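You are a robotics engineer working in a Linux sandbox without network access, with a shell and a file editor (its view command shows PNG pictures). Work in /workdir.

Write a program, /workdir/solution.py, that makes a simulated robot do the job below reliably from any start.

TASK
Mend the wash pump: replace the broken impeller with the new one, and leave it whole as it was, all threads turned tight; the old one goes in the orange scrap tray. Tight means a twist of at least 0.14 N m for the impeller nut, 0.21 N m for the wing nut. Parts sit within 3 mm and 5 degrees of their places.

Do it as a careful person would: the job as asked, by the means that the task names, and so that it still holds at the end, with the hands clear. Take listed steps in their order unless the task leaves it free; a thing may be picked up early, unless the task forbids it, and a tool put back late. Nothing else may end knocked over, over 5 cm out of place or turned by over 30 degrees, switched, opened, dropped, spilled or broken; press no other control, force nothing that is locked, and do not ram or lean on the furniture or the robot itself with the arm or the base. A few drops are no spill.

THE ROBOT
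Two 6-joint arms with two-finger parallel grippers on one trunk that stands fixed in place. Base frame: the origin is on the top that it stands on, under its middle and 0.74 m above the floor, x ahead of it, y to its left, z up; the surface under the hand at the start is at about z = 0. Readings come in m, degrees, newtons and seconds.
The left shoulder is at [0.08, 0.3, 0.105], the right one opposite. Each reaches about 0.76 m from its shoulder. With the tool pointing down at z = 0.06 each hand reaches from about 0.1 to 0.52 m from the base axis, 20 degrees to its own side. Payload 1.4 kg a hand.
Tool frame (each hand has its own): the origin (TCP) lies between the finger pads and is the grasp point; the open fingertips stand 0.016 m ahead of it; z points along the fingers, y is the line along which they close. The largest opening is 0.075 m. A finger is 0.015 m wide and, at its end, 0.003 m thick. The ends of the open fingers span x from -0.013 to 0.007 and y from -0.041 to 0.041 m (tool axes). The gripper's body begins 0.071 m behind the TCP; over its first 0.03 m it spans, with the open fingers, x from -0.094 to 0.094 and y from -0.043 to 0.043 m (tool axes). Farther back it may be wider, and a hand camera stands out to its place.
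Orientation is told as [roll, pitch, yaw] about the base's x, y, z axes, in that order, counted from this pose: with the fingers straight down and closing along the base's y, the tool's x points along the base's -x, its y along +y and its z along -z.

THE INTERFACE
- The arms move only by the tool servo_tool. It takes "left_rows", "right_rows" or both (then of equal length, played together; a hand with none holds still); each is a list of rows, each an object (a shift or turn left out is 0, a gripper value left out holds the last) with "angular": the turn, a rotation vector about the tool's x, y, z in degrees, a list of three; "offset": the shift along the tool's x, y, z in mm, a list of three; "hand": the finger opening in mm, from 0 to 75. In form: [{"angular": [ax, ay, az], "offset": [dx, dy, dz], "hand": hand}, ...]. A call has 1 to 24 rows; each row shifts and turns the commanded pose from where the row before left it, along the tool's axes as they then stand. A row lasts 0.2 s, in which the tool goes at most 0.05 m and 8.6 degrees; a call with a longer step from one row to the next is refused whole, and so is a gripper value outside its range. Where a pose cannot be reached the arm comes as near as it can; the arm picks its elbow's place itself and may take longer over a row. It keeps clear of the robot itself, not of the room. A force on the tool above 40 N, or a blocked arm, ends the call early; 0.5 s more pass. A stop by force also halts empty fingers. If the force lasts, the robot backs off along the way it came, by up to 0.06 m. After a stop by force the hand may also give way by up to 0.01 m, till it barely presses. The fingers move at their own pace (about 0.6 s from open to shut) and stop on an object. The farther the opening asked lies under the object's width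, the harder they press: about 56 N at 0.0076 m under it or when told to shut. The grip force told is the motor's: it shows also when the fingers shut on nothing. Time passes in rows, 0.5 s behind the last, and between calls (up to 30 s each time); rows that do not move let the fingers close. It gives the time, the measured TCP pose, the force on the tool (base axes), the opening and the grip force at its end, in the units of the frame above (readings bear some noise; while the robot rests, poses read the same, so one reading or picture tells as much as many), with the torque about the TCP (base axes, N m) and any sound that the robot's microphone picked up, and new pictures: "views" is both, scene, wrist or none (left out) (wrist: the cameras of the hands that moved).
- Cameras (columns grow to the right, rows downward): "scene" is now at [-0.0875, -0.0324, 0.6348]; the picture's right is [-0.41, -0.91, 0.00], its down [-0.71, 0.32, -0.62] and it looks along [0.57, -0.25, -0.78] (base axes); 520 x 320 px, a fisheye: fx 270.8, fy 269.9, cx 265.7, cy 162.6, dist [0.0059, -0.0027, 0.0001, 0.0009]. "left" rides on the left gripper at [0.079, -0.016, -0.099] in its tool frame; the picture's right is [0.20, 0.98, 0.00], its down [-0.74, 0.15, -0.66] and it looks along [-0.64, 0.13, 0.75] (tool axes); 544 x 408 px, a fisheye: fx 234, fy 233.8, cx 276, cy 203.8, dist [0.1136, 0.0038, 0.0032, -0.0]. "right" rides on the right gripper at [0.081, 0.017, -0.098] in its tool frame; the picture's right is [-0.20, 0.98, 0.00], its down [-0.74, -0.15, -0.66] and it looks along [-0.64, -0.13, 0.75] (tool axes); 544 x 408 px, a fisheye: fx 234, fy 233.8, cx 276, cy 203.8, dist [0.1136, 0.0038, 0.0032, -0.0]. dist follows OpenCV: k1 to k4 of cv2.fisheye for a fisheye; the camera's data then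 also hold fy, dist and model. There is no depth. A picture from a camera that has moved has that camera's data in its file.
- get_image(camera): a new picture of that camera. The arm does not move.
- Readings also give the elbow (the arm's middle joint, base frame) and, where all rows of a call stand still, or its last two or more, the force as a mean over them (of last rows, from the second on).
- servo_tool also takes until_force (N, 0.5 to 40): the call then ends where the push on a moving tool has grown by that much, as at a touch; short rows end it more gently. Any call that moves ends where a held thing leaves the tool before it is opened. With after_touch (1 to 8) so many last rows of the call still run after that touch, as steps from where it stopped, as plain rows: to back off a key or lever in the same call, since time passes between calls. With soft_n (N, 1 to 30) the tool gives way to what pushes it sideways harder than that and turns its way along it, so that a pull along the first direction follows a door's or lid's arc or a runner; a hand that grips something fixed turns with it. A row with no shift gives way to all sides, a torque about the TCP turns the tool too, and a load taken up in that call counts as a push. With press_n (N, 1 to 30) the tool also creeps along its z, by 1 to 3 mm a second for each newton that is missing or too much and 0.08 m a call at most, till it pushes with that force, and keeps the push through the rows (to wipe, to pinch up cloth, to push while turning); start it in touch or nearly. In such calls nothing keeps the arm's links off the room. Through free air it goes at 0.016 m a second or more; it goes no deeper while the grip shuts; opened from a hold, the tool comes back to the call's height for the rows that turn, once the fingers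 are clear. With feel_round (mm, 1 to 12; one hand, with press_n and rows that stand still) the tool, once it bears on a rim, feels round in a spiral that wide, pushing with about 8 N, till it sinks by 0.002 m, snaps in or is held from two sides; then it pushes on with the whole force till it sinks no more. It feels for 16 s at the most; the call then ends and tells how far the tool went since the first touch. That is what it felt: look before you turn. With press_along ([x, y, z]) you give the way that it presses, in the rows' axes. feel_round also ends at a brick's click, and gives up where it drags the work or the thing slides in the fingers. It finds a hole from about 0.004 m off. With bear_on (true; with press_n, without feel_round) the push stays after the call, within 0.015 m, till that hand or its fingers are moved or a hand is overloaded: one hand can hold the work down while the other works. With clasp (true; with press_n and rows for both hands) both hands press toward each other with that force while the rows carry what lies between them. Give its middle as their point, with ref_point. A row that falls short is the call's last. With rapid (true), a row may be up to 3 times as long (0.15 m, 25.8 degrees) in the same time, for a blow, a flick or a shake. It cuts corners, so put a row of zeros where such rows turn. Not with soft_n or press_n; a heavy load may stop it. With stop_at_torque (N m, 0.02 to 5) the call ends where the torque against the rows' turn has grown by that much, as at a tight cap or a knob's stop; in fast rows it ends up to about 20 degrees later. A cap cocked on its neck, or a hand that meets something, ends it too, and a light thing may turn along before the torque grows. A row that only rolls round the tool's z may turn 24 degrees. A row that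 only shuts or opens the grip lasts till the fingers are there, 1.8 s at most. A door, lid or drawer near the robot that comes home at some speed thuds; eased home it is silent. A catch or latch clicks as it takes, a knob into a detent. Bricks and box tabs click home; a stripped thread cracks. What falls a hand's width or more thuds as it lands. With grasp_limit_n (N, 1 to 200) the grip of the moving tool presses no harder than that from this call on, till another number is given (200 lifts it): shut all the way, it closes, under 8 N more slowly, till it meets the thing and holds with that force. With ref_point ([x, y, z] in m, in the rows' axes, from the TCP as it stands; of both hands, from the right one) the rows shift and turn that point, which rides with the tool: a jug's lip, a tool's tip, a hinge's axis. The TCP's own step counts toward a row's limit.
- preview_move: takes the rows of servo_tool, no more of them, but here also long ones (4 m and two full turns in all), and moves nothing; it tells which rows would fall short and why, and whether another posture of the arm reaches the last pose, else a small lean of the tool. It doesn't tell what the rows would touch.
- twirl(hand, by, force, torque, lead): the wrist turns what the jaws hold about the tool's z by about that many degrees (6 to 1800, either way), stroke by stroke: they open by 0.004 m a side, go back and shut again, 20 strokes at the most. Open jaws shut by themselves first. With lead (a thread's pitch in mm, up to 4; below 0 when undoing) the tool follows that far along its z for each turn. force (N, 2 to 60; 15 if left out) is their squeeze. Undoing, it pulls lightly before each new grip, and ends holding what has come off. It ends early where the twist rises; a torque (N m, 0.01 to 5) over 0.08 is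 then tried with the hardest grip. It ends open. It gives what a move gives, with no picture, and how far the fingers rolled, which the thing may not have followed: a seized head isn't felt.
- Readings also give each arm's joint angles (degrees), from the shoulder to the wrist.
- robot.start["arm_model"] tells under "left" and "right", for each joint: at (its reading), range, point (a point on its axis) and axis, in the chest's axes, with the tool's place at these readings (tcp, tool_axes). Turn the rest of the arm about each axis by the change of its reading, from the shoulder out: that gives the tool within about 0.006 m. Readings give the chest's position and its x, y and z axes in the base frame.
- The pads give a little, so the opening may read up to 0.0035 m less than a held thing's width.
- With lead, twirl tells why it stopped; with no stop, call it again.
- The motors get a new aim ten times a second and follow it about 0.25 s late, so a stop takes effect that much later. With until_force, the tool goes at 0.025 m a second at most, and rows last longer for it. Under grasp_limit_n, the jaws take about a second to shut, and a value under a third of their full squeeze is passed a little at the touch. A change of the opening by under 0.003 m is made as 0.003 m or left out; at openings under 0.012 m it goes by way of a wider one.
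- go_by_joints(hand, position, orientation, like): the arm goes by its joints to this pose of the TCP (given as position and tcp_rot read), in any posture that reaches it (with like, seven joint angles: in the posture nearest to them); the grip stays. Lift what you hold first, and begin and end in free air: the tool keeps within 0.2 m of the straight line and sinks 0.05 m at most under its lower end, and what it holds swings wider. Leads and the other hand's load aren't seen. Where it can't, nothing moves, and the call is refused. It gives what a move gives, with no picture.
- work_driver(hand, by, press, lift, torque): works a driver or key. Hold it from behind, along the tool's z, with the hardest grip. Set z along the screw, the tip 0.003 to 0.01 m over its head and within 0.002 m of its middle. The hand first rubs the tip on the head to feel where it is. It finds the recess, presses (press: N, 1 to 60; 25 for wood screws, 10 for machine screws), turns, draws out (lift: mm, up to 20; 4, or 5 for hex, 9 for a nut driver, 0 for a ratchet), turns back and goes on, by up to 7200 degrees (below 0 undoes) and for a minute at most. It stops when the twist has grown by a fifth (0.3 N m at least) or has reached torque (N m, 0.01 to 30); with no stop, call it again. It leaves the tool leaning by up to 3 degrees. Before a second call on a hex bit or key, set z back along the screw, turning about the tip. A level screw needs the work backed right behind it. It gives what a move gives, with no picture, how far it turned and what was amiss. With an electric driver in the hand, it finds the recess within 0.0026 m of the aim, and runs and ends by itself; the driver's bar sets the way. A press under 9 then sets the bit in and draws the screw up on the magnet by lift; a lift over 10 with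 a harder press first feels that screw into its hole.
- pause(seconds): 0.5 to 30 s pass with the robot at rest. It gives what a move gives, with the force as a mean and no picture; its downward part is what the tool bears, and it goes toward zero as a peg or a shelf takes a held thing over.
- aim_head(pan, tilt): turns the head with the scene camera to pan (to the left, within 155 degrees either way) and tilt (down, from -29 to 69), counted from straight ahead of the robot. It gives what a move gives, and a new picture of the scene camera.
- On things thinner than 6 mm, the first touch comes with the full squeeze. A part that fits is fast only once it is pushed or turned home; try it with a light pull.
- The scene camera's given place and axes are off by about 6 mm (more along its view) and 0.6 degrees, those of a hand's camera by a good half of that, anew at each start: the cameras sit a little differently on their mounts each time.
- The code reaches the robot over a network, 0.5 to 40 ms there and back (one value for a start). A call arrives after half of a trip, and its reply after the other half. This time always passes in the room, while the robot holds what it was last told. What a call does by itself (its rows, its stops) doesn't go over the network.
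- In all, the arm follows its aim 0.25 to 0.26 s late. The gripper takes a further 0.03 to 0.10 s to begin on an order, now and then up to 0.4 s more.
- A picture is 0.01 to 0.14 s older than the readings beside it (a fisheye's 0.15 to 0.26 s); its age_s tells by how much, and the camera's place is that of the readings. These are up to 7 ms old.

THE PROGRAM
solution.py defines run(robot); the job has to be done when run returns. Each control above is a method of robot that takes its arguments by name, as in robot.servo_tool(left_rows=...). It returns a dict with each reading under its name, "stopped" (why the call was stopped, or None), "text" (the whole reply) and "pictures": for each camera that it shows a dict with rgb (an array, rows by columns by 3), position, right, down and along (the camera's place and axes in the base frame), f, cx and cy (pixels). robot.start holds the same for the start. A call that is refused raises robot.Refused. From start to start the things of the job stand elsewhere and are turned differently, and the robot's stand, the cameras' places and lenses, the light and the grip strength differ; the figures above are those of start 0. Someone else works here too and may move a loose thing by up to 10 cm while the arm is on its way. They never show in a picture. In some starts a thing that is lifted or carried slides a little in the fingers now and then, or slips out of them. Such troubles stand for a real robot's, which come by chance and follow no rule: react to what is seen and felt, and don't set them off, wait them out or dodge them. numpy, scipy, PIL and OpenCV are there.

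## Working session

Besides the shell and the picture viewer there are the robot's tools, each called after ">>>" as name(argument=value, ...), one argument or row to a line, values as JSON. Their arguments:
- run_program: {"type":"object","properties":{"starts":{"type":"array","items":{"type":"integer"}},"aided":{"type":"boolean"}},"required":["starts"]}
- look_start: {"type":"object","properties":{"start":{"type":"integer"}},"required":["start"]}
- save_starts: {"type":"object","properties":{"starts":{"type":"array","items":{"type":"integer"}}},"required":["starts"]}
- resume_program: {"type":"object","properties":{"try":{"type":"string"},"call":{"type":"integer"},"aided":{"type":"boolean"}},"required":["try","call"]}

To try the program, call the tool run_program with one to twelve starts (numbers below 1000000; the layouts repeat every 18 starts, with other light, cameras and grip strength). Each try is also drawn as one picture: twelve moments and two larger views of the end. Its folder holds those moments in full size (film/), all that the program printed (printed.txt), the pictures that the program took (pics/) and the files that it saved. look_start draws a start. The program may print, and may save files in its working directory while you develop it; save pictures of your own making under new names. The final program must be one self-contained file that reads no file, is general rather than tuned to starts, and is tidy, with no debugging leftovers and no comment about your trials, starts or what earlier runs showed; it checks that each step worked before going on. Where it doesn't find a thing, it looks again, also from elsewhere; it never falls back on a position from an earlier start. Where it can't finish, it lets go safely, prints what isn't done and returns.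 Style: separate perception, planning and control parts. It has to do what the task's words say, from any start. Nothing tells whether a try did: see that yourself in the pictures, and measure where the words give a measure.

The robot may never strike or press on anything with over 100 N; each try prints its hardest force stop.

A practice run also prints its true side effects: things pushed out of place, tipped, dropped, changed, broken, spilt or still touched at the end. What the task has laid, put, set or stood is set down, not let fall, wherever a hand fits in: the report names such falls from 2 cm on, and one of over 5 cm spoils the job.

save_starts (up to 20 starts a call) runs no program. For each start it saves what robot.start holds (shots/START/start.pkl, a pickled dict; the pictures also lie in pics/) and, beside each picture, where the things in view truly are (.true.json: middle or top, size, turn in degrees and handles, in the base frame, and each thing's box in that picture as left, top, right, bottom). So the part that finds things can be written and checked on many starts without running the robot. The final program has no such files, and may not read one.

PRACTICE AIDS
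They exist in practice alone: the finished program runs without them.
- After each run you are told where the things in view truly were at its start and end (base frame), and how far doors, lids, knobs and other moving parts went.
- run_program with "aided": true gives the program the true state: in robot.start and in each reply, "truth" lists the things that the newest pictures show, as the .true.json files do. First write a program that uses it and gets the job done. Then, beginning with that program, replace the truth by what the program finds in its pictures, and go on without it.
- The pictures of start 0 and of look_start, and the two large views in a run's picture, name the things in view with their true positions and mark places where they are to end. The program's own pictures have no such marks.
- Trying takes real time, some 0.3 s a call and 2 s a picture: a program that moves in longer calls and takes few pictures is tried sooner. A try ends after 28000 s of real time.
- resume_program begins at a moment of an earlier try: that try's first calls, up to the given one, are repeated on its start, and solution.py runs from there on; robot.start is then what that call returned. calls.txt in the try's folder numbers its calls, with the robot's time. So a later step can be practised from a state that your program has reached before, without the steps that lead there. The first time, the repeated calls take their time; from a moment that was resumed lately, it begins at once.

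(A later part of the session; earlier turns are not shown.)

```bash
cd /workdir && cat src/i_lookout.py src/j_nuts.py
```

```text
# ======================================================================================
# Control: where the cameras are taken to learn about the arms and to find things
# ======================================================================================

class Lookout:
    PUMP_OUTLOOKS = ((20, 190, 0), (10, 175, -80), (20, 165, 0), (10, 175, 80), (40, 185, 30))

    def __init__(self, robot, world, arms):
        self.world, self.arms, self.head = world, arms, Head(robot, world.belief)
        self.everywhere = spots_near(((NEAR_LIMIT + FAR_LIMIT) / 2, 0), 620)

    def survey(self):
        """Takes the arms out of the head's view, finds the things and maps the bare board."""
        world = self.world
        for hand in self.arms.hands:
            self.arms.retire(hand)
        for pan in (0, -35, 35):
            view = self.head.look(pan)
            for thing in (world.pump, world.tray, world.new):
                if thing.lost:
                    world.search(view, thing, self.everywhere)
            world.map_board(view, ~world.bare)
            if not any(thing.lost for thing in world.things):
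                break
        if world.pump.lost:
            self.find(world.pump)

    def calibrate(self):
        """Learns how each hand's camera and joints are off, and how the wing nuts are turned."""
        world, scores = self.world, 0
        for hand in self.arms.hands:
            self.learn_camera(hand)
            for short, height, twist in self.PUMP_OUTLOOKS:
                self.hover(hand, world.pump.position, height, twist, short)
                view = self.spot(hand, world.pump)
                scores = scores + np.array([world.turn_scores(view, nut) for nut in world.nuts])
        for nut, row in zip(world.nuts, scores):
            nut.displace(upright(0, 0, 0, 5 * np.argmax(row)))

    def learn_camera(self, hand):
        found = 0
        for bearing in (0, 25, -25):
            place = hand.chain.points[0] * (1, 1, 0) + 240 * direction(bearing) + 180 * UP
            self.arms.travel(hand, down(place, bearing), 45)
            for opening in (45, 15, 75):
                hand.grip(opening)
                found += self.world.see_fingers(hand.look(), hand.tool, hand.opening)
            if found >= 3:
                break
        if not found:
            raise Trouble(f'the {hand.side} camera does not show the fingers')
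        about_fingertips = spread((0.1, 0.1, 0.1, 0.5, 0.5, 0.5), inverse(hand.camera.T))
        self.world.belief.loosen(hand.camera.slot, about_fingertips)

    def hover(self, hand, point, height, twist=0.0, short=0.0):
        """Holds a hand's camera over a point."""
        bearing = hand.chain.bearing(point)
        reach = max(flat_distance(point, hand.chain.points[0]) - short, 170)
        place = hand.chain.points[0] * (1, 1, 0) + reach * direction(bearing) + height * UP
        self.arms.travel(hand, down(place, bearing + twist), None if hand.load else 75)

    def spot(self, hand, thing):
        """Makes sure of a thing's place with a new picture, and gives that."""
        view = hand.look()
        thing.lost = not self.world.follow(view, thing)
        if thing.lost:
            raise Trouble(f'the {thing.kind.name} is not where it was')
        return view

    def revisit(self, thing):
        """Looks whether a thing that was left on the table is still about there."""
        if not thing.held:
            thing.lost = not any(self.world.follow(view, thing) for view in self.views(thing, thing.position, (0, 45)))

    def is_near_pump(self, thing, point):
        pump = self.world.pump
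        return thing is not pump and not pump.lost and flat_distance(point, pump.position) < 150

    def views(self, thing, point, twists, closer=0):
        """Pictures of a point from a hand's camera, turned in various ways."""
        hands = [self.arms.hand_of(tool) for tool in self.arms.planner.nearest_tools(point)]
        height = (190 if self.is_near_pump(thing, point) or thing.kind.radius > 50 else 130) - closer
        for twist in twists:
            for hand in hands:
                try:
                    self.hover(hand, point, height, twist, 10)
                except Trouble:
                    continue
                yield hand.look()
                break

    def pick_out(self, view, thing, point, reach):
        """Searches a picture for a lost thing near a point, on the pump too; tells whether it is there."""
        world, areas = self.world, [spots_near(point, reach)]
        if self.is_near_pump(thing, point) and world.follow(view, world.pump) and thing.seat is not None:
            if world.search_seat(view, thing):
                return True
            areas.append(world.spots_on_pump())
        return world.search(view, thing, *areas)

    def look_round(self, thing, point, twists=(0, -70, 70)):
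        """Looks for a lost thing near a point, and once more from nearer by; tells whether it is there."""
        point = np.array(point)
        for view in self.views(thing, point, twists):
            if self.pick_out(view, thing, point, 180):
                seen = thing.place
                for other in self.views(thing, seen[:3, 3], (35, -35), 30):
                    thing.lose(seen)
                    if self.pick_out(other, thing, seen[:3, 3], 0) and flat_distance(seen[:3, 3], thing.position) < 20:
                        return True
                thing.lose(seen)
        return False

    def find(self, thing):
        """Looks for a lost thing where it was last, then with the head, then all over the table."""
        if np.any(thing.position) and self.look_round(thing, thing.position):
            return
        if thing.kind.radius > 20:
            for pan in (0, -35, 35):
                for hand in self.arms.hands:
                    self.arms.retire(hand)
                if self.world.search(self.head.look(pan), thing, self.everywhere):
                    thing.lost = True
                    if self.look_round(thing, thing.position):
                        return
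        points = [(x, y, 0) for x in (190, 350) for y in range(-450, 451, 180)]
        for point in sorted(points, key=lambda point: flat_distance(point, thing.position)):
            if self.look_round(thing, point, (0,)):
                return
        raise Trouble(f'the {thing.kind.name} cannot be found')


# ======================================================================================
# Control: turning a nut on the pump
# ======================================================================================

class Spanner:
    """Works a nut half a turn at a time. A twist is the tool's yaw from straight away from its arm."""

    LIGHT = 3.0           # how far under the nut's width the fingers are sent for spinning it
    SNUG = 0.09           # the torque that tells that the nut has come down on its seat
    EXTRA = 0.12          # asked beyond the nut's torque, since the reading includes the wrist's friction

    def __init__(self, world, hand, nut, hold, way):
        self.world, self.hand, self.nut, self.way = world, hand, nut, way
        self.ahead = hand.chain.bearing(nut.position)
        self.usual_hold = self.hold = hold

    @property
    def twist(self):
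        return wrap(tool_yaw(self.hand.aimed) - self.ahead)

    def early(self, twist):
        """Of the twists that are half a turn apart, the one that leaves room for a stroke."""
        return wrap(twist + 16 * self.way, 180) - 16 * self.way

    @property
    def first_twist(self):
        """Where the fingers take hold: for a wing nut, so that they bear on its wings."""
        if self.nut.kind.period:
            return self.early(yaw_of(self.nut.place) + self.way * WING_LAG - self.ahead)
        return -90.0 * self.way

    def pose_at(self, twist, lift=0.0):
        place = self.nut.place
        return raised(place @ upright(0, 0, 0, self.ahead + twist - tool_yaw(place @ self.hold)) @ self.hold, lift)

    def rows_to(self, twist, step, lift=0.0, lead=0.0):
        start = self.twist
        shares = np.linspace(0, 1, max(1, int(np.ceil(abs(twist - start) / step - 0.05))) + 1)[1:]
        poses = [self.pose_at(start + share * (twist - start), lift + share * lead) for share in shares]
        self.hand.trim *= (0, 0, 1, 0, 0, 0)
        return self.hand.rows_through(poses, 40.0, 25.5)

    def turn_to(self, twist, step, hard=False, press=0.0, **options):
        """Shuts on the nut and turns it, following its thread; tells whether it went all the way."""
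        hand, nut, start = self.hand, self.nut, self.twist
        height = np.clip(nut.unwound, 0, THREAD)
        lead = np.clip(nut.unwound + (twist - start) / 360, 0, THREAD) - height
        shut = [] if hand.squeeze > (35 if hard else 5) else [{'hand': 0.0 if hard else nut.kind.width - self.LIGHT}]
        done = hand.play(shut + self.rows_to(twist, step, -press, lead) + [{}], rapid=True, **options)
        nut.unwound += (self.twist - start) / 360
        nut.displace(upright(0, 0, np.clip(nut.unwound, 0, THREAD) - height, self.twist - start))
        return done

    def go_back(self, twist, look=False):
        """Opens and turns the hand alone, for a new stroke."""
        hand, self.hold = self.hand, self.usual_hold
        look = look or np.hypot(*hand.miss[:2]) > 4
        rows = [{'hand': float(self.nut.kind.gape)}] + self.rows_to(twist, 22.5) + [{}] * (1 + look)
        if not hand.play(rows, rapid=True) or np.hypot(*hand.miss[:2]) > 9:
            raise Trouble(f'the fingers have caught on the {self.nut.kind.name}')
        hand.make_up((0, 0, 0.4, 0, 0, 0))
        self.world.pump.loosen((0.15, 0.15, 0, 0, 0, 0.1))
        if look:
            if not self.world.see(hand.look(), self.world.pump):
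                raise Trouble('the pump has shifted')
            hand.move(self.pose_at(twist), trim=True)

    def take_hold(self):
        """Shuts on the nut; where its wings are in the way, tries again a little further round."""
        hand, nut = self.hand, self.nut
        for _ in range(6):
            hand.grip(nut.kind.width - self.LIGHT)
            if hand.holds(nut):
                if nut.kind.period:
                    astray = tool_yaw(hand.aimed) - self.way * WING_LAG - yaw_of(nut.place)
                    nut.displace(upright(0, 0, 0, wrap(astray, 180)))
                return
            if hand.opening < nut.kind.width:
                break
            self.go_back(self.early(self.twist - 30 * self.way))
        hand.grip(nut.kind.gape)
        nut.lost = True
        raise Trouble(f'the fingers do not get hold of the {nut.kind.name}')

    def take_hold_anew(self):
        self.go_back(self.early(self.twist - 30 * self.way))
        self.take_hold()

    def undo(self):
        """Turns the nut off its thread and lifts it off the pin."""
        hand, nut = self.hand, self.nut
        self.take_hold()
        for stroke in range(24):
            seized = nut.unwound < 0.2 or nut.askew
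            self.turn_to(90, 11.25 if seized and stroke == 0 else 22.5, hard=seized)
            if not hand.holds(nut):
                self.take_hold_anew()
                continue
            if nut.unwound > THREAD + 0.25:
                hand.grip(nut.kind.width - 4.5)
                low = hand.place[2, 3]
                if hand.move(self.pose_at(90, nut.kind.entry - THREAD + 4), 1.5, until_force=9):
                    nut.displace(upright(0, 0, hand.place[2, 3] - low))
                    return
                hand.move(self.pose_at(90))
            self.go_back(-90, look=stroke % 4 == 0)
        raise Trouble(f'the {nut.kind.name} does not come off')

    def do_up(self):
        """Turns the nut, which the hand holds on its thread or on the start of it, down to its seat and tight."""
        hand, nut = self.hand, self.nut
        for stroke in range(40):
            starting, ending = nut.unwound > THREAD - 1.4, nut.unwound < 0.7
            step = 11.25 if starting or ending else 22.5
            stopped = not self.turn_to(-90, step, press=1.0 * starting, stop_at_torque=self.SNUG)
            if not hand.holds(nut):
                self.take_hold_anew()
            elif stopped and self.tighten():
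                return
            elif nut.unwound < -2.2:
                break
            elif self.twist < -72:
                self.go_back(self.twist + 180, look=stroke % 4 == 1)
        nut.unwound, nut.askew = THREAD - 2, True
        raise Trouble(f'the {nut.kind.name} has not found its thread')

    def felt_torque(self, count):
        """The torque against doing the nut up, as a mean of some readings."""
        readings = [self.hand.torque[2]]
        for _ in range(count - 1):
            self.hand.play([{}])
            readings.append(self.hand.torque[2])
        return np.mean(readings)

    def tighten(self):
        """Turns the nut by small steps with the hardest grip till it is tight; tells False if it still runs free."""
        nut, target = self.nut, self.nut.kind.tight + self.EXTRA
        torque, free, strained = 0.0, 0.0, 0.0
        while torque < target and free < 30 and strained < 75:
            if self.twist < -100:
                self.go_back(self.twist + 180, look=True)
            step = np.clip(100 * (target - torque) + 1.5, 2.5, 10)
            self.turn_to(self.twist - step, 5, hard=True)
            torque = self.felt_torque(2 if self.hand.torque[2] < target - 0.08 else 4)
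            free, strained = (free + step, strained) if torque < 1.3 * self.SNUG else (0, strained + step)
            if nut.unwound > 2.5 and torque > 2 * self.SNUG:
                nut.askew = True
                raise Trouble(f'the {nut.kind.name} has gone on askew')
        if free >= 30:
            return False
        nut.displace(upright(0, 0, -np.clip(nut.unwound, 0, THREAD)))
        nut.unwound = 0.0
        if torque < target - self.EXTRA / 2:
            raise Trouble(f'the {nut.kind.name} does not get tight')
        return True
```

```bash
cd /workdir && cat src/k_mechanic.py src/l_job.py; cat dev/spy.py
```

```text
# ======================================================================================
# Control: taking parts, setting them down and fitting them
# ======================================================================================

class Mechanic:
    def __init__(self, world, arms, lookout):
        self.world, self.arms, self.lookout, self.planner = world, arms, lookout, arms.planner

    def reach_for(self, part, destination, way=1):
        """Brings a hand over a part and makes sure of the part's place; gives the hand and its hold."""
        world = self.world
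        seated = part.parent is world.pump
        for _ in range(4):
            plan = self.planner.grasp(part, destination) or self.planner.grasp(part, self.planner.on_board)
            if plan is None:
                raise Trouble(f'neither hand can take the {part.kind.name} and bring it on')
            hand, hold, planned = self.arms.hand_of(plan[0]), plan[1], part.place
            if seated and part.kind.tight:
                spanner = Spanner(world, hand, part, hold, way)
                hold = inverse(planned) @ spanner.pose_at(spanner.first_twist)
            top = max(part.kind.height + 20, STUD_TOP + 10 - part.seat[2, 3] if seated else 0)
            self.arms.travel(hand, raised(planned @ hold, top - part.kind.tips), part.kind.gape)
            self.lookout.spot(hand, world.pump if seated else part)
            self.square_up(part, planned)
            distance, angle = gap(planned, part.place)
            if distance < 8 and angle < 8:
                return hand, hold
        raise Trouble(f'the {part.kind.name} does not stay in its place')

    @staticmethod
    def square_up(part, planned):
        """Of the turns in which a part looks the same, keeps the one nearest to the planned one."""
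        turned_by = yaw_of(inverse(planned) @ part.place)
        part.displace(upright(0, 0, 0, (wrap(turned_by, part.kind.period) if part.kind.period else 0) - turned_by))

    def close_in(self, hand, part, hold):
        """Lowers the open fingers round a part."""
        mark = self.world.pump if part.parent is self.world.pump else part
        if not hand.move(raised(part.place @ hold, 3), 8, until_force=15):
            raise Trouble(f'the fingers have met something beside the {part.kind.name}')
        self.world.see(hand.look(), mark)
        hand.move(part.place @ hold, 3, trim=True)
        hand.settle()

    def pick(self, part, destination):
        """Takes a part off the pump or the table; gives the hand that holds it."""
        world, kind = self.world, part.kind
        hand, hold = self.reach_for(part, destination)
        self.close_in(hand, part, hold)
        seated = part.parent is world.pump
        if seated and kind.tight:
            part.landmark = False
            Spanner(world, hand, part, hold, 1).undo()
            lift = 0
        else:
            hand.pinch() if part.toppled else hand.grip(kind.width - 4.5)
            lift = kind.entry + 4 if seated else 10
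        if not hand.holds(part):
            part.lost = True
            raise Trouble(f'the fingers have missed the {kind.name}')
        start = hand.aimed
        part.take(hand.tool)
        hand.load = part
        if seated:
            world.pump.loosen((0.3, 0.3, 0, 0, 0, 0.2))
        if lift and not self.draw_up(hand, raised(start, lift)):
            self.let_go(hand, kind.gape)
            part.hand_over(world.pump if seated else None, np.ones(6))
            raise Trouble(f'the {kind.name} is stuck')
        self.arms.rise(hand, 15)
        world.see(hand.look(), part)
        return hand

    @staticmethod
    def draw_up(hand, T):
        """Lifts a held part to a pose without pulling the pump along; tells whether it came."""
        return any(hand.move(T, 4, until_force=8 if hand.load.kind.tight else 15) for _ in range(4))

    def let_go(self, hand, opening):
        hand.load = None
        hand.grip(opening)

    def lower_until_borne(self, hand, at):
        """Lowers a part in steps until something bears it; gives the height at which that happened."""
        hand.move(at(5), 10)
        free = hand.force[2]
        for height in (1, -2, -4.5, -7, -9.5, -12):
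            if not hand.move(at(height), 2, until_force=8) or hand.force[2] - free > 4 and height < 0:
                break
        return (inverse(at(0)) @ hand.place)[:3, 3] @ at(0)[2, :3]

    def set_down(self, hand, part, place, opening):
        def at(height):
            return raised(place @ inverse(part.T), height)

        if self.lower_until_borne(hand, at) > 5:
            raise Trouble(f'something is in the way of the {part.kind.name}')
        self.let_go(hand, opening)
        part.stand()
        self.arms.rise(hand, part.kind.height - part.kind.tips + 22)
        self.lookout.spot(hand, part)

    def park(self, hand, part, place):
        world = self.world
        self.arms.travel(hand, raised(place @ inverse(part.T), 35))
        view = hand.look()
        world.see(view, part)
        world.map_board(view, np.hypot(*(world.cells - place[:3, 3])[:, :2].T) < part.kind.radius + 25)
        if not self.planner.has_room(part, place, self.planner.obstacles(part), 5):
            raise Trouble(f'the place for the {part.kind.name} is not free')
        self.set_down(hand, part, place, part.kind.gape)

    def stand_up(self, hand, part):
        """Sets a toppled part on the board, tipped so far that it should fall on its foot, and finds it again."""
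        T = righting_pose(part)
        place = self.planner.on_board(hand.tool, part, T)
        if place is None:
            raise Trouble(f'there is no room to stand the {part.kind.name} up')
        self.arms.travel(hand, raised(place @ T, 25))
        hand.move(raised(place @ T, 3), 5, until_force=8)
        self.let_go(hand, part.kind.gape)
        part.lose(place)
        self.arms.rise(hand, 40)
        self.lookout.find(part)

    def scrap(self, hand, part, place):
        world = self.world
        for _ in range(4):
            self.arms.travel(hand, raised(place @ inverse(part.T), 50))
            world.see(self.lookout.spot(hand, world.tray), part)
            planned, place = place, self.planner.in_tray(hand.tool, part, inverse(part.T))
            if place is None:
                raise Trouble('the tray is out of reach')
            if flat_distance(planned[:3, 3], place[:3, 3]) < 8:
                self.set_down(hand, part, shifted(planned, place[:3, 3] - planned[:3, 3]), part.kind.width + 12)
                if not world.is_scrapped():
                    raise Trouble(f'the {part.kind.name} is not in the tray')
                return
        raise Trouble('the tray does not stay in its place')

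    def slide_on(self, hand, part, place):
        """Lowers a part over its guides as far as it should go, or until it is stuck on them."""
        world, kind = self.world, part.kind
        on_pump, rest = inverse(world.pump.place) @ place, THREAD if kind.tight else 0.0

        def at(height):
            return world.pump.place @ raised(on_pump, height) @ inverse(part.T)

        def take_aim():
            view = hand.look()
            return all([world.see(view, world.pump), world.see(view, part)])

        self.arms.travel(hand, at(max(kind.entry, STUD_TOP - on_pump[2, 3]) + 12))
        view = self.lookout.spot(hand, world.pump)
        world.see(view, part)
        self.arms.go(hand, at(kind.entry + 8))
        hand.make_up((0, 0, 0.8, 0, 0, 0))
        for attempt in range(4):
            take_aim()
            for height in (5, 3.5, 2.2, 1.5, 1.0):
                hand.move(at(kind.entry + height), 2, trim=True)
                if height < 3 and np.hypot(*world.off_seat(part)[:2, 3]) < 0.45:
                    break
            if hand.move(at(kind.entry - 3), 1.5, trim=True, until_force=9):
                hand.move(at(rest - 3), 1.5 if kind.tight else 3, until_force=9 if kind.tight else 12)
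            hand.tool.strain()
            world.pump.loosen((0.3, 0.3, 0, 0, 0, 0.2))
            take_aim()
            hand.tool.strain()
            if world.off_seat(part)[2, 3] < rest + (2.5 if kind.tight else 2):
                return
            if not self.draw_up(hand, at(kind.entry + 7)):
                return
        raise Trouble(f'the {kind.name} does not go on')

    def fit(self, hand, part, place):
        world, kind = self.world, part.kind
        self.slide_on(hand, part, place)
        hold, off = inverse(part.T), world.off_seat(part)
        hand.load = None
        if kind.tight:
            part.put(world.pump, part.seat @ upright(0, 0, THREAD, yaw_of(off)), (0.1, 0.1, 0.1, 0.1, 0.1, 3))
            part.unwound = THREAD
            usual = self.planner.spinning_hold(hand.tool, part)
            spanner = Spanner(world, hand, part, hold if usual is None else usual, -1)
            spanner.hold = hold
            spanner.do_up()
        else:
            place = upright(*off[:2, 3], 0, yaw_of(off)) if off[2, 3] < 2 else off
            part.put(world.pump, part.seat @ place, (0.7, 0.7, 0.7, 0.7, 0.7, 0.7))
        self.leave(hand, part)

    def fasten(self, nut):
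        """Goes on with a nut that is on its thread already."""
        hand, hold = self.reach_for(nut, self.planner.on_pump, -1)
        self.close_in(hand, nut, hold)
        spanner = Spanner(self.world, hand, nut, hold, -1)
        spanner.take_hold()
        spanner.do_up()
        self.leave(hand, nut)

    def leave(self, hand, part):
        """Lets go of a part on the pump and checks that it sits right."""
        world, kind = self.world, part.kind
        hand.grip(kind.gape)
        self.arms.rise(hand, kind.height - kind.tips + 20)
        view = self.lookout.spot(hand, world.pump)
        if kind.tight:
            part.loosen((0, 0, 2, 0, 0, 4))
        if not world.see(view, part) and not kind.tight:
            part.lost = True
            raise Trouble(f'the {kind.name} has not stayed on the pump')
        off = world.off_seat(part)
        if not world.sits_right(part):
            part.unwound, part.askew = np.clip(off[2, 3], 0, THREAD), True
            raise Trouble(f'the {kind.name} does not sit right')
        if kind.tight:
            part.put(world.pump, part.seat @ upright(0, 0, 0, yaw_of(off)), (0.1, 0.1, 0.1, 0.1, 0.1, 3))
        part.landmark = kind is HOUSING

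    def lay_down(self, hand):
        """The last resort: lowers a part straight down until something bears it, and lets go."""
        part = hand.load
        hand.move(raised(hand.aimed, -part.position[2] - 5), 5, until_force=8)
        self.let_go(hand, part.kind.gape)
        part.stand()

    def back_off(self):
        """After a trouble: lets go of what is not carried, and gets clear of the work."""
        for hand in self.arms.hands:
            if not hand.retired:
                try:
                    if hand.load is None and hand.opening < 70:
                        hand.grip(min(75, max(hand.opening + 16, 42)))
                    self.arms.rise(hand, min(50, max(0, self.arms.WAITING_HEIGHT - hand.place[2, 3])))
                except Exception as trouble:
                    print(f'Also, {trouble}.')


# ======================================================================================
# The job
# ======================================================================================

class Job:
    ATTEMPTS = 6

    def __init__(self, robot):
        self.robot, self.world = robot, World()
        self.arms = Arms(robot, self.world)
        self.lookout = Lookout(robot, self.world, self.arms)
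        self.mechanic = Mechanic(self.world, self.arms, self.lookout)
        self.done = 0

    def steps(self):
        world = self.world
        steps = [('find the pump', self.lookout.survey), ('learn how the hands are off', self.lookout.calibrate)]
        steps += [(f'take off the {part.kind.name}', partial(self.take_off, part))
                  for part in world.nuts + [world.housing, world.ring, world.cap]]
        steps += [('put the old impeller in the tray', self.scrap)]
        steps += [(f'fit the {part.kind.name}', partial(self.fit, part))
                  for part in [world.new, world.cap, world.ring, world.housing] + world.nuts[::-1]]
        return steps + [('check the scrap tray', self.check_scrap), ('take the hands away', self.withdraw)]

    def locate(self, *things):
        for thing in (self.world.pump,) + things:
            if thing.lost:
                self.lookout.find(thing)

    def bring(self, part, destination, deliver):
        """Takes a part from wherever it is and delivers it; a hold that will not do is changed on the board."""
        planner = self.arms.planner
        for _ in range(5):
            hand = self.arms.hand_of(part.parent) if part.held else self.mechanic.pick(part, destination)
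            if part.toppled:
                self.mechanic.stand_up(hand, part)
                continue
            place = destination(hand.tool, part, inverse(part.T))
            if place is not None:
                return deliver(hand, part, place)
            place = planner.on_board(hand.tool, part, inverse(part.T))
            if place is None:
                break
            self.mechanic.park(hand, part, place)
        raise Trouble(f'the {part.kind.name} cannot be brought to its place')

    def take_off(self, part):
        self.locate(part)
        if part.parent is not None or flat_distance(part.position, self.world.pump.position) < 130:
            self.bring(part, self.arms.planner.on_board, self.mechanic.park)

    def scrap(self):
        self.locate(self.world.tray, self.world.old)
        if not self.world.is_scrapped():
            self.bring(self.world.old, self.arms.planner.in_tray, self.mechanic.scrap)

    def check_scrap(self):
        self.lookout.revisit(self.world.tray)
        self.lookout.revisit(self.world.old)
        self.scrap()

    def fit(self, part):
        self.locate(part)
        if part.kind.tight and part.parent is self.world.pump and not part.askew:
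            self.mechanic.fasten(part)
        elif part.kind.tight or not self.world.sits_right(part):
            self.bring(part, self.arms.planner.on_pump, self.mechanic.fit)

    def withdraw(self):
        for hand in self.arms.hands:
            self.arms.retire(hand)

    def attempt(self, name, action):
        """Tries a step until it works; tells whether it did."""
        for _ in range(self.ATTEMPTS):
            try:
                action()
                return True
            except Exception as trouble:      # whatever it is, the hands must not be left in the work
                print(f'Trying to {name}: {trouble}.')
                self.mechanic.back_off()
        return False

    def give_up(self):
        """Sets down what a hand still holds and takes the hands away."""
        for hand in self.arms.hands:
            if hand.load:
                self.attempt(f'set down the {hand.load.kind.name}', partial(self.take_off, hand.load))
            if hand.load:
                self.attempt(f'let go of the {hand.load.kind.name}', partial(self.mechanic.lay_down, hand))
        self.attempt('take the hands away', self.withdraw)

    def run(self):
        steps = self.steps()
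        while self.done < len(steps) and self.attempt(*steps[self.done]):
            self.done += 1
        if self.done == len(steps):
            print('The pump is mended.')
        else:
            self.give_up()
            print('Not done: ' + '; '.join(name for name, _ in steps[self.done:]) + '.')


def run(robot):
    Job(robot).run()


# ---------------------------------------------------------------- dev wrapper
import io, os, pickle, time, traceback
cv2.setNumThreads(1)
np.set_printoptions(precision=2, suppress=True, linewidth=220)
RESUME = None      # (try, call)
STOP_AFTER = 99    # step
TIME_CAP = 1700
Job.ATTEMPTS = 4
TRACE = None
SPY = None
JOB = None
NAMES = {'motor': 'wash pump motor', 'scrap tray': 'orange scrap tray', 'housing': 'pump housing',
         'old impeller': 'broken impeller'}


def say(*a):
    if TRACE:
        TRACE.write(' '.join(str(x) for x in a) + '\n'); TRACE.flush()


def _shared():
    return {k: v for k, v in globals().items() if isinstance(v, (type, Kind)) and getattr(v, '__module__', '') == Kind.__module__}


def freeze(job):
    by_id = {id(v): k for k, v in _shared().items()}
    by_id[id(job.robot)] = '#robot'; by_id[id(job.world.cells)] = '#cells'
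    class P(pickle.Pickler):
        def persistent_id(s, o): return by_id.get(id(o))
    f = io.BytesIO(); P(f, 4).dump(job)
    return f.getvalue()


def thaw(data, robot):
    class U(pickle.Unpickler):
        def persistent_load(s, k):
            return robot if k == '#robot' else World().cells if k == '#cells' else globals()[k]
    job = U(io.BytesIO(data)).load()
    for t in job.world.things: t.__dict__.setdefault('toppled', False)
    for h in job.arms.hands: h.__dict__.setdefault('gentle', False)
    job.lookout.everywhere = spots_near(((NEAR_LIMIT + FAR_LIMIT) / 2, 0), 620)
    return job


class Spy:
    def __init__(s, robot, n=0):
        s.robot, s.start, s.Refused, s.n, s.truth, s.t = robot, robot.start, robot.Refused, n, [], 0
        s.log = open('log.pkl', 'wb'); s.snaps = open('snaps.pkl', 'wb')
        s.note('start', {}, s.start)

    def note(s, name, kw, r):
        if r.get('truth'): s.truth = r['truth']
        s.t = r.get('t', s.t)
        slim = {k: v for k, v in r.items() if k not in ('pictures', 'text')}
        slim['pictures'] = {c: {k: v for k, v in p.items() if k != 'rgb'} for c, p in r.get('pictures', {}).items()}
        pickle.dump(dict(n=s.n, name=name, kw=kw, r=slim), s.log); s.log.flush()
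        for l in r.get('text', '').split('\n'):
            if l and not l.startswith(('t:', 'left_', 'right_', 'chest', 'head pan', 'left joints', 'right joints', 'taken', 'stops so far')):
                say('   !', s.n, l[:160])

    def __getattr__(s, name):
        def g(**kw):
            try:
                r = getattr(s.robot, name)(**kw)
            except s.Refused as e:
                say('   ! refused', name, e); raise
            s.n += 1; s.note(name, kw, r)
            if s.t > TIME_CAP: raise SystemExit
            return r
        return g

    def snap(s, tag):
        pickle.dump((s.n, tag, freeze(JOB)), s.snaps); s.snaps.flush()

    def true(s, thing):
        name = NAMES.get(thing.kind.name, thing.kind.name)
        ts = [t for t in s.truth if t['name'] == name]
        if not ts: return ''
        t = min(ts, key=lambda t: flat_distance(np.array(t['centre']) * 1000, thing.position))
        p = np.r_[np.array(t['centre'][:2]), t['foot_top_z'][0]] * 1000
        motor = [m for m in s.truth if m['name'] == 'wash pump motor']
        text = f"| true {p} yaw {t['yaw']} tilt {t.get('tilt')}"
        if motor and thing.seat is not None and flat_distance(thing.position, JOB.world.pump.position) < 90:
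            m = motor[0]; M = upright(*np.array(m['centre'][:2]) * 1000, m['foot_top_z'][0] * 1000, m['yaw'] + 90)
            text += f" offseat {carry(inverse(M @ thing.seat), p)}"
        return text


def wrap_method(cls, name):
    def deco(fn):
        old = getattr(cls, name)
        setattr(cls, name, lambda self, *a, **k: fn(old, self, *a, **k))
    return deco


@wrap_method(Hand, 'play')
def _play(old, h, rows, **options):
    try:
        return old(h, rows, **options)
    finally:
        T, R, e = h.place, h.reading[:3, :3], h.miss
        cmd = [round(r['hand'], 1) for r in rows if 'hand' in r]
        say(f"#{SPY.n} [{SPY.t:.0f}] {h.side[0]} {len(rows)}r {cmd or ''}{options or ''} p{T[:3, 3].round(1)} yaw {tool_yaw(T):.1f} lean {tilt_of(T @ pose((0, 0, 0), TOOL_DOWN)):.1f}"
            f" lag{e[:3].round(1)}{e[3:].round(1)}{f' trim{h.trim.round(1)}' if h.trim.any() else ''} F{h.force.round(1)} T{h.torque} o {h.opening:.1f} g {h.squeeze:.0f} q4 {h.tool.angles[3]:.0f}")


@wrap_method(Hand, 'look')
def _look(old, h):
    v = old(h); SPY.snap('look ' + h.side); return v


@wrap_method(Head, 'look')
def _hlook(old, h, pan):
    v = old(h, pan); SPY.snap('look scene'); return v


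FITS = []


@wrap_method(Fitter, 'best')
def _best(old, f, *a):
    fit = old(f, *a); FITS.append((f, fit)); del FITS[:-4]; return fit


@wrap_method(World, 'see')
def _see(old, w, view, thing):
    del FITS[:]
    t0 = time.process_time(); ok = old(w, view, thing)
    text = ' / '.join(f"{fit.support:.2f} n{fit.count} d{step_of(inverse(f.guess) @ fit.T).round(1)}" for f, fit in FITS)
    if FITS: text += f" col {w.colour_share(view, thing.kind, FITS[0][1].T, FITS[0][0].screen):.2f} sd{np.sqrt(np.diag(FITS[0][0].covariance)).round(1)}"
    say(f"   see@{SPY.n} {thing.kind.name} {'ok' if ok else 'NO'} {text} {time.process_time() - t0:.1f}s")
    off = f" offseat {w.off_seat(thing)[:3, 3]}" if thing.seat is not None and flat_distance(thing.position, w.pump.position) < 90 else ''
    held = f" inhand {carry(thing.T, thing.kind.tips * UP).round(1)}" if thing.held else ''
    say(f"        at {thing.position.round(1)} yaw {yaw_of(thing.place):.1f} tilt {tilt_of(thing.place):.1f}{off}{held}", SPY.true(thing))
    return ok


@wrap_method(World, 'see_fingers')
def _fingers(old, w, view, tool, opening):
    ok = old(w, view, tool, opening); f, fit = FITS[-1]
    say(f"   fingers@{SPY.n} {'ok' if ok else 'NO'} {fit.support:.2f} n{fit.count} d{step_of(inverse(f.guess) @ fit.T).round(1)}")
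    return ok


FOUND = []


@wrap_method(Finder, 'finds')
def _finds(old, f, spots):
    fits = old(f, spots); FOUND.append(str(sorted((round(float(x.support), 2) for x in fits), reverse=True)[:3])); return fits


@wrap_method(World, 'search')
def _search(old, w, view, thing, *a):
    del FOUND[:]
    t0 = time.process_time(); ok = old(w, view, thing, *a)
    say(f"   search@{SPY.n} {thing.kind.name} {'ok' if ok else 'NO'} {'TOPPLED ' if thing.toppled else ''}{' '.join(FOUND)} at {thing.position.round(1)} yaw {yaw_of(thing.place):.1f} tilt {tilt_of(thing.place):.1f} {time.process_time() - t0:.1f}s", SPY.true(thing) if ok else '')
    return ok


@wrap_method(Planner, 'grasp')
def _grasp(old, p, part, destination):
    t0 = time.process_time(); plan = old(p, part, destination)
    say(f"   plan {part.kind.name} -> {destination.__name__}:", plan and f"{'right' if plan[0].camera_side > 0 else 'left'} yaw {tool_yaw(part.place @ plan[1]):.0f} pitch {-np.degrees(np.arcsin(plan[1][2, 0])):.0f}", f"{time.process_time() - t0:.1f}s")
    return plan


@wrap_method(Spanner, 'turn_to')
def _turn(old, s, *a, **k):
    done = old(s, *a, **k)
    say(f"        twist {s.twist:.1f} unwound {s.nut.unwound:.3f}", '' if done else 'STOPPED', SPY.true(s.nut))
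    return done


@wrap_method(Spanner, 'felt_torque')
def _felt(old, s, *a):
    t = old(s, *a); m = [m for m in SPY.truth if m['name'] == 'wash pump motor']
    say(f"   felt {t:.3f} twist {s.twist:.1f} pump {m and m[0]['yaw']}", SPY.true(s.nut)); return t


@wrap_method(Mechanic, 'back_off')
def _back(old, m):
    text = traceback.format_exc().strip()
    if 'Trouble: ' not in text.split('\n')[-1]: print(text); say(text)
    say('!!!!!! TROUBLE', text.split('\n')[-1]); return old(m)


@wrap_method(Job, 'attempt')
def _attempt(old, job, name, action):
    if job.done > STOP_AFTER: raise SystemExit
    say(f'====== step {job.done} {name} at call {SPY.n} t {SPY.t:.0f} cpu {time.process_time():.0f}'); SPY.snap('step')
    return old(job, name, action)


def load_snap(run, call, tag=None):
    f, found = open(f'/workdir/runs/{run}/snaps.pkl', 'rb'), None
    while True:
        try: n, t, data = pickle.load(f)
        except EOFError: return found
        if n == call and (tag is None or t.startswith(tag)): found = data
        if n > call: return found


def run(robot):
    global TRACE, SPY, JOB
    TRACE = open('trace.txt', 'w'); SPY = Spy(robot, RESUME[1] if RESUME else 0)
    JOB = thaw(load_snap(*RESUME), SPY) if RESUME else Job(SPY)
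    try:
        JOB.run()
    except SystemExit:
        print('stopped on purpose')
    except Exception:
        say(traceback.format_exc()); print(traceback.format_exc())
    say(f'====== end t {SPY.t:.0f} calls {SPY.n} cpu {time.process_time():.0f}')
    print(f't {SPY.t:.0f} calls {SPY.n} cpu {time.process_time():.0f}')
```

```bash
cd /workdir && cat dev/test_find.py; cat dev/tools.py; cat /tmp/reg.py; ls runs | tr '\n' ' '; ls shots | tr '\n' ' '; awk 'length > 120 {print FILENAME": "FNR": "length}' src/*.py
```

```text
import sys,time; sys.path.insert(0,'/workdir/dev')
from tools import *
exec(load_src('abcdef'))
np.set_printoptions(precision=2,suppress=True,linewidth=200)
def test(p,truth,label):
    W=World(); neck=Frame(W.belief,None,camera_pose(p)); cam=Frame(W.belief,neck,np.eye(4),(5,5,9,.6,.6,.6)); v=View(p,cam,Shape()); out=label
    ff=W.fit_freely
    for th,name in ((W.pump,'wash pump motor'),(W.tray,'orange scrap tray'),(W.new,'new impeller')):
        sup=[]
        def spy(*a):
            f=ff(*a); sup.append(f.support); return f
        W.fit_freely=spy
        t0=time.time(); ok=W.search(v,th,np.array([270,0,0.]),620); tr=[t for t in truth if t['name']==name]
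        out+=f' | {name[-6:]} {int(ok)} {np.sort(sup)[::-1][:3]} {time.time()-t0:.1f}s'
        if ok and tr: out+=f" e{(th.position[:2]-np.array(tr[0]['centre'][:2])*1000).round()} y{wrap(yaw_of(th.place)-tr[0]['yaw']-90,th.kind.period or 1):.0f}"
    print(out); W.map_board(v); return W,v
ims=[]
for n in (1,3,6,12,14,15):
    L=pickle.load(open(f'/workdir/runs/010_start{n}/log.pkl','rb')); truth=json.load(open(f'/workdir/shots/{n}/pics/000_scene.true.json'))['things']
    W,v=test(L[1]['r']['pictures']['scene'],truth,f'r{n}'); im=None
    im=draw(v,carry(inverse(v.camera.place),W.cells[W.bare][::3]),1.5,(255,255,0))
    for th in (W.pump,W.tray,W.new):
        if not th.lost: T=inverse(v.camera.place)@th.place; im=draw(v,carry(T,W.looks(th).edges[::2,:3]),1.5,im=im)
    ims.append(im)
tile(ims,2,'v/a.png')
for n in range(18):
    s=pickle.load(open(f'/workdir/shots/{n}/start.pkl','rb')); test(s['pictures']['scene'],json.load(open(f'/workdir/shots/{n}/pics/000_scene.true.json'))['things'],f's{n}')
import os,sys,pickle,glob,json
def load_src(names=None):
    code=''.join(open(f).read() for f in sorted(glob.glob('/workdir/src/*.py')) if names is None or os.path.basename(f)[0] in names)
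    return code
def draw(view,pts,S=2,col=(0,0,255),im=None,gamma=0.75):
    import cv2,numpy as np
    if im is None: im=cv2.resize((255*(view.rgb[...,::-1]/255)**gamma).astype(np.uint8),None,fx=S,fy=S,interpolation=cv2.INTER_CUBIC)
    for u in view.project(pts):
        if np.abs(u).max()<2000: cv2.circle(im,tuple(int(a) for a in np.round(((u+.5)*S-.5)*16)),12,col,-1,cv2.LINE_AA,4)
    return im
def tile(ims,cols,out):
    import cv2,numpy as np
    h=max(i.shape[0] for i in ims); w=max(i.shape[1] for i in ims); rows=(len(ims)+cols-1)//cols
    M=np.zeros((rows*h,cols*w,3),np.uint8)
    for k,i in enumerate(ims): M[(k//cols)*h:(k//cols)*h+i.shape[0],(k%cols)*w:(k%cols)*w+i.shape[1]]=i
    cv2.imwrite(out,M)
def bundle(G,build,dims,free,items,reaches=(4,3,2,1.5,1.5),verbose=True):
    """items: list of dict(view,T,cov,screen,[arg]); refines dims[free] and poses"""
    import numpy as np
    nudge,carry,inverse,step_of=G['nudge'],G['carry'],G['inverse'],G['step_of']
    d0=dict(dims)
    for it in items: it.setdefault('T0',it['T'])
    for reach in reaches:
        H=np.eye(len(free))*0.02; g=np.array([d0[k]-dims[k] for k in free])*0.02; sup=[]
        cache={}
        def shapes(arg):
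            if repr(arg) not in cache:
                a=() if arg is None else (arg,)
                cache[repr(arg)]=[build(dims,*a)]+[build({**dims,k:dims[k]+0.01},*a) for k in free]
            return cache[repr(arg)]
        for it in items:
            sh=shapes(it.get('arg')); v=it['view']
            F=G['Fitter'](v,sh[0],it.get('screen') or G['Shape'](),it['T0'],it['cov']); fit=F.refine(it['T'],(reach,reach)); it['T']=T=fit.T; it['fit']=fit; it['F']=F; sup.append(fit.support)
            eye=inverse(T)[:3,3]; E=sh[0].edges_from(eye)
            ok=v.shows(carry(T,E[:,:3]),F.screen)&~sh[0].hides(E[:,:3],eye)
            if ok.sum()<8: continue
            px,n=F.lay(E[ok],T); off,cl=F.search(px,n,E[ok][:,6],reach); w=cl/(1+(off/(reach/2.5))**2)**2/.36
            A=np.einsum('nij,ni->nj',F.rates(E[ok],T),n)
            B=np.array([((v.project(carry(T,s.edges_from(eye)[ok][:,:3]))-px)*n).sum(1)/0.01 for s in sh[1:]]).T
            AA=A.T@(A*w[:,None])+F.prior; AB=A.T@(B*w[:,None]); a=A.T@(w*off)-F.prior@step_of(inverse(it['T0'])@T)
            H+=B.T@(B*w[:,None])-AB.T@np.linalg.solve(AA,AB); g+=B.T@(w*off)-AB.T@np.linalg.solve(AA,a)
        s=np.linalg.solve(H,g)
        for k,x in zip(free,s): dims[k]+=float(np.clip(x,-3,3))
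        if verbose: print(round(np.mean(sup),3),{k:round(dims[k],2) for k in free})
    if verbose: print('sd',dict(zip(free,np.sqrt(np.diag(np.linalg.inv(H))).round(2).tolist())))
    return dims

def offline(run,files,upto=10**6,quiet=True,patch=None):
    """replays a try through sources + dev files; returns the globals"""
    import io,contextlib
    G={}; exec(load_src()+''.join(open('/workdir/'+f).read() for f in files),G); G['REPLAY']=(run,upto); G['OFFLINE']=True
    if patch: patch(G)
    class Stub:
        class Refused(Exception): pass
    try:
        with contextlib.redirect_stdout(io.StringIO() if quiet else sys.stdout): G['run'](Stub())
    except AttributeError as e:
        if 'Stub' not in str(e): raise
    return G

def env():
    G={}; exec(load_src()+open('/workdir/dev/spy.py').read(),G)
    G['SPY']=type('S',(),dict(n=0,t=0,true=lambda s,t:'',snap=lambda s,t:None))(); G['JOB']=None
    return G
def read_log(run):
    f=open(f'/workdir/runs/{run}/log.pkl','rb'); out={}
    while True:
        try: e=pickle.load(f)
        except EOFError: return out
        out[e['n']]=e
def picture(run,n,log=None):
    import cv2
    log=log or read_log(run); cam,p=list(log[n]['r']['pictures'].items())[0]
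    ns=[k for k in sorted(log) if log[k]['name'] in ('get_image','aim_head')]
    files=sorted(glob.glob(f'/workdir/runs/{run}/pics/*.png'),key=lambda f:int(os.path.basename(f).split('_')[0]))
    f=files[len(files)-len(ns)+ns.index(n)]; assert cam in f,(f,cam)
    return cam,dict(p,rgb=cv2.imread(f)[...,::-1].copy())
def at_look(G,run,n,log=None):
    """the job and the view at a look"""
    job=G['thaw'](G['load_snap'](run,n,'look'),None); cam,p=picture(run,n,log)
    if cam=='scene': return job,None,G['View'](p,job.lookout.head.camera,G['Shape']())
    h=[h for h in job.arms.hands if h.side==cam][0]
    return job,h,G['View'](p,h.camera,G['Shape']().add(G['gripper_screen'](round(float(h.opening))),G['inverse'](h.camera.T)))
def snaps(run):
    f=open(f'/workdir/runs/{run}/snaps.pkl','rb'); S={}
    while True:
        try: n,t,d=pickle.load(f)
        except EOFError: return S
        if t.startswith('look'): S[n]=d
def crop(v,centre,half,S,pts=None,text='',gamma=0.6,col=(0,0,255)):
    import cv2,numpy as np
    c=np.clip(np.round(v.project(centre)).astype(int),half,v.size-half); x0,y0=c-half
    im=cv2.resize((255*(v.rgb[y0:y0+2*half,x0:x0+2*half,::-1]/255)**gamma).astype(np.uint8),None,fx=S,fy=S,interpolation=cv2.INTER_CUBIC)
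    if pts is not None:
        for u in v.project(pts): cv2.circle(im,tuple(int(a) for a in np.round(((u-[x0,y0]+.5)*S-.5)*16)),20,col,-1,cv2.LINE_AA,4)
    cv2.putText(im,text,(3,14),0,.45,(0,255,255),1); return im
"""re-does the logged sees of small parts with the present models"""
import os; os.environ['OMP_NUM_THREADS']='1'
import sys,re,collections; sys.path.insert(0,'/workdir/dev'); from tools import *
G=env(); globals().update(G); D=collections.defaultdict(list)
for run in sys.argv[1:]:
    log=read_log(run); S=snaps(run); L=open(f'/workdir/runs/{run}/trace.txt').read().split('\n'); last=None
    for i,l in enumerate(L):
        m=re.match(r'\s+see@(\d+) (.*?) (ok|NO) (\S+) n(\d+) d\[(.*?)\] / (\S+) n\d+ d\[(.*?)\] col (\S+)',l)
        if not m or m[2] not in ('wing nut','impeller nut'): continue
        n=int(m[1]); job=thaw(S[n],None); cam,p=picture(run,n,log); h=[h for h in job.arms.hands if h.side==cam][0]
        v=View(p,h.camera,Shape().add(gripper_screen(round(float(h.opening))),inverse(h.camera.T))); w=job.world
        at=np.array(re.search(r'at \[(.*?)\]',L[i+1])[1].split(),float); c=min([t for t in w.things if t.kind.name==m[2]],key=lambda t:np.linalg.norm(t.position-at))
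        if f'see@{n} motor' in L[i-2]: w.see(v,w.pump)
        where='held' if c.held else 'pump' if c.parent else 'free'
        if where=='pump': c.loosen((0,0,2,0,0,4))
        ok=w.see(v,c); f,fit=FITS[0]
        D[m[2],where].append((max(float(m[4]),float(m[7])),max(x.support for _,x in FITS),float(m[9]),w.colour_share(v,c.kind,fit.T,f.screen),np.linalg.norm(c.position-at),ok))
for k in sorted(D):
    a=np.array(D[k]); print(k,len(a),'old',np.percentile(a[:,0],[0,10,50]),'new',np.percentile(a[:,1],[0,10,50]),'col',np.percentile(a[:,2],[0,10]),np.percentile(a[:,3],[0,10]),'moved',np.percentile(a[:,4],[50,90,100]),'ok',a[:,5].mean())
002_start0 003_start0 003_start1 003_start5 004_start1 005_start1 006_start1 007_start0 007_start1 007_start5 008_start5 009_start5 010_start1 010_start12 010_start14 010_start15 010_start3 010_start6 011_start0 011_start1 011_start5 011_start6 012_start18 012_start19 012_start23 012_start24 012_start30 012_start33 013_start18 013_start19 013_start23 014_start20 014_start21 014_start22 014_start25 014_start31 014_start32 014_start34 014_start36 015_start32 016_start32 017_start37 017_start40 017_start41 017_start42 017_start49 017_start50 018_start26 018_start27 018_start28 018_start29 018_start35 018_start48 018_start51 018_start68 019_start20 019_start34 020_start20 021_start20 022_start20 023_start20 024_start20 025_start34 0 1 10 11 12 13 14 15 16 17 2 3 4 5 6 7 8 9 src/d_vision.py: 172: 124
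src/g_planning.py: 91: 124
src/g_planning.py: 215: 121
src/h_hand.py: 175: 122
src/h_hand.py: 211: 128
```

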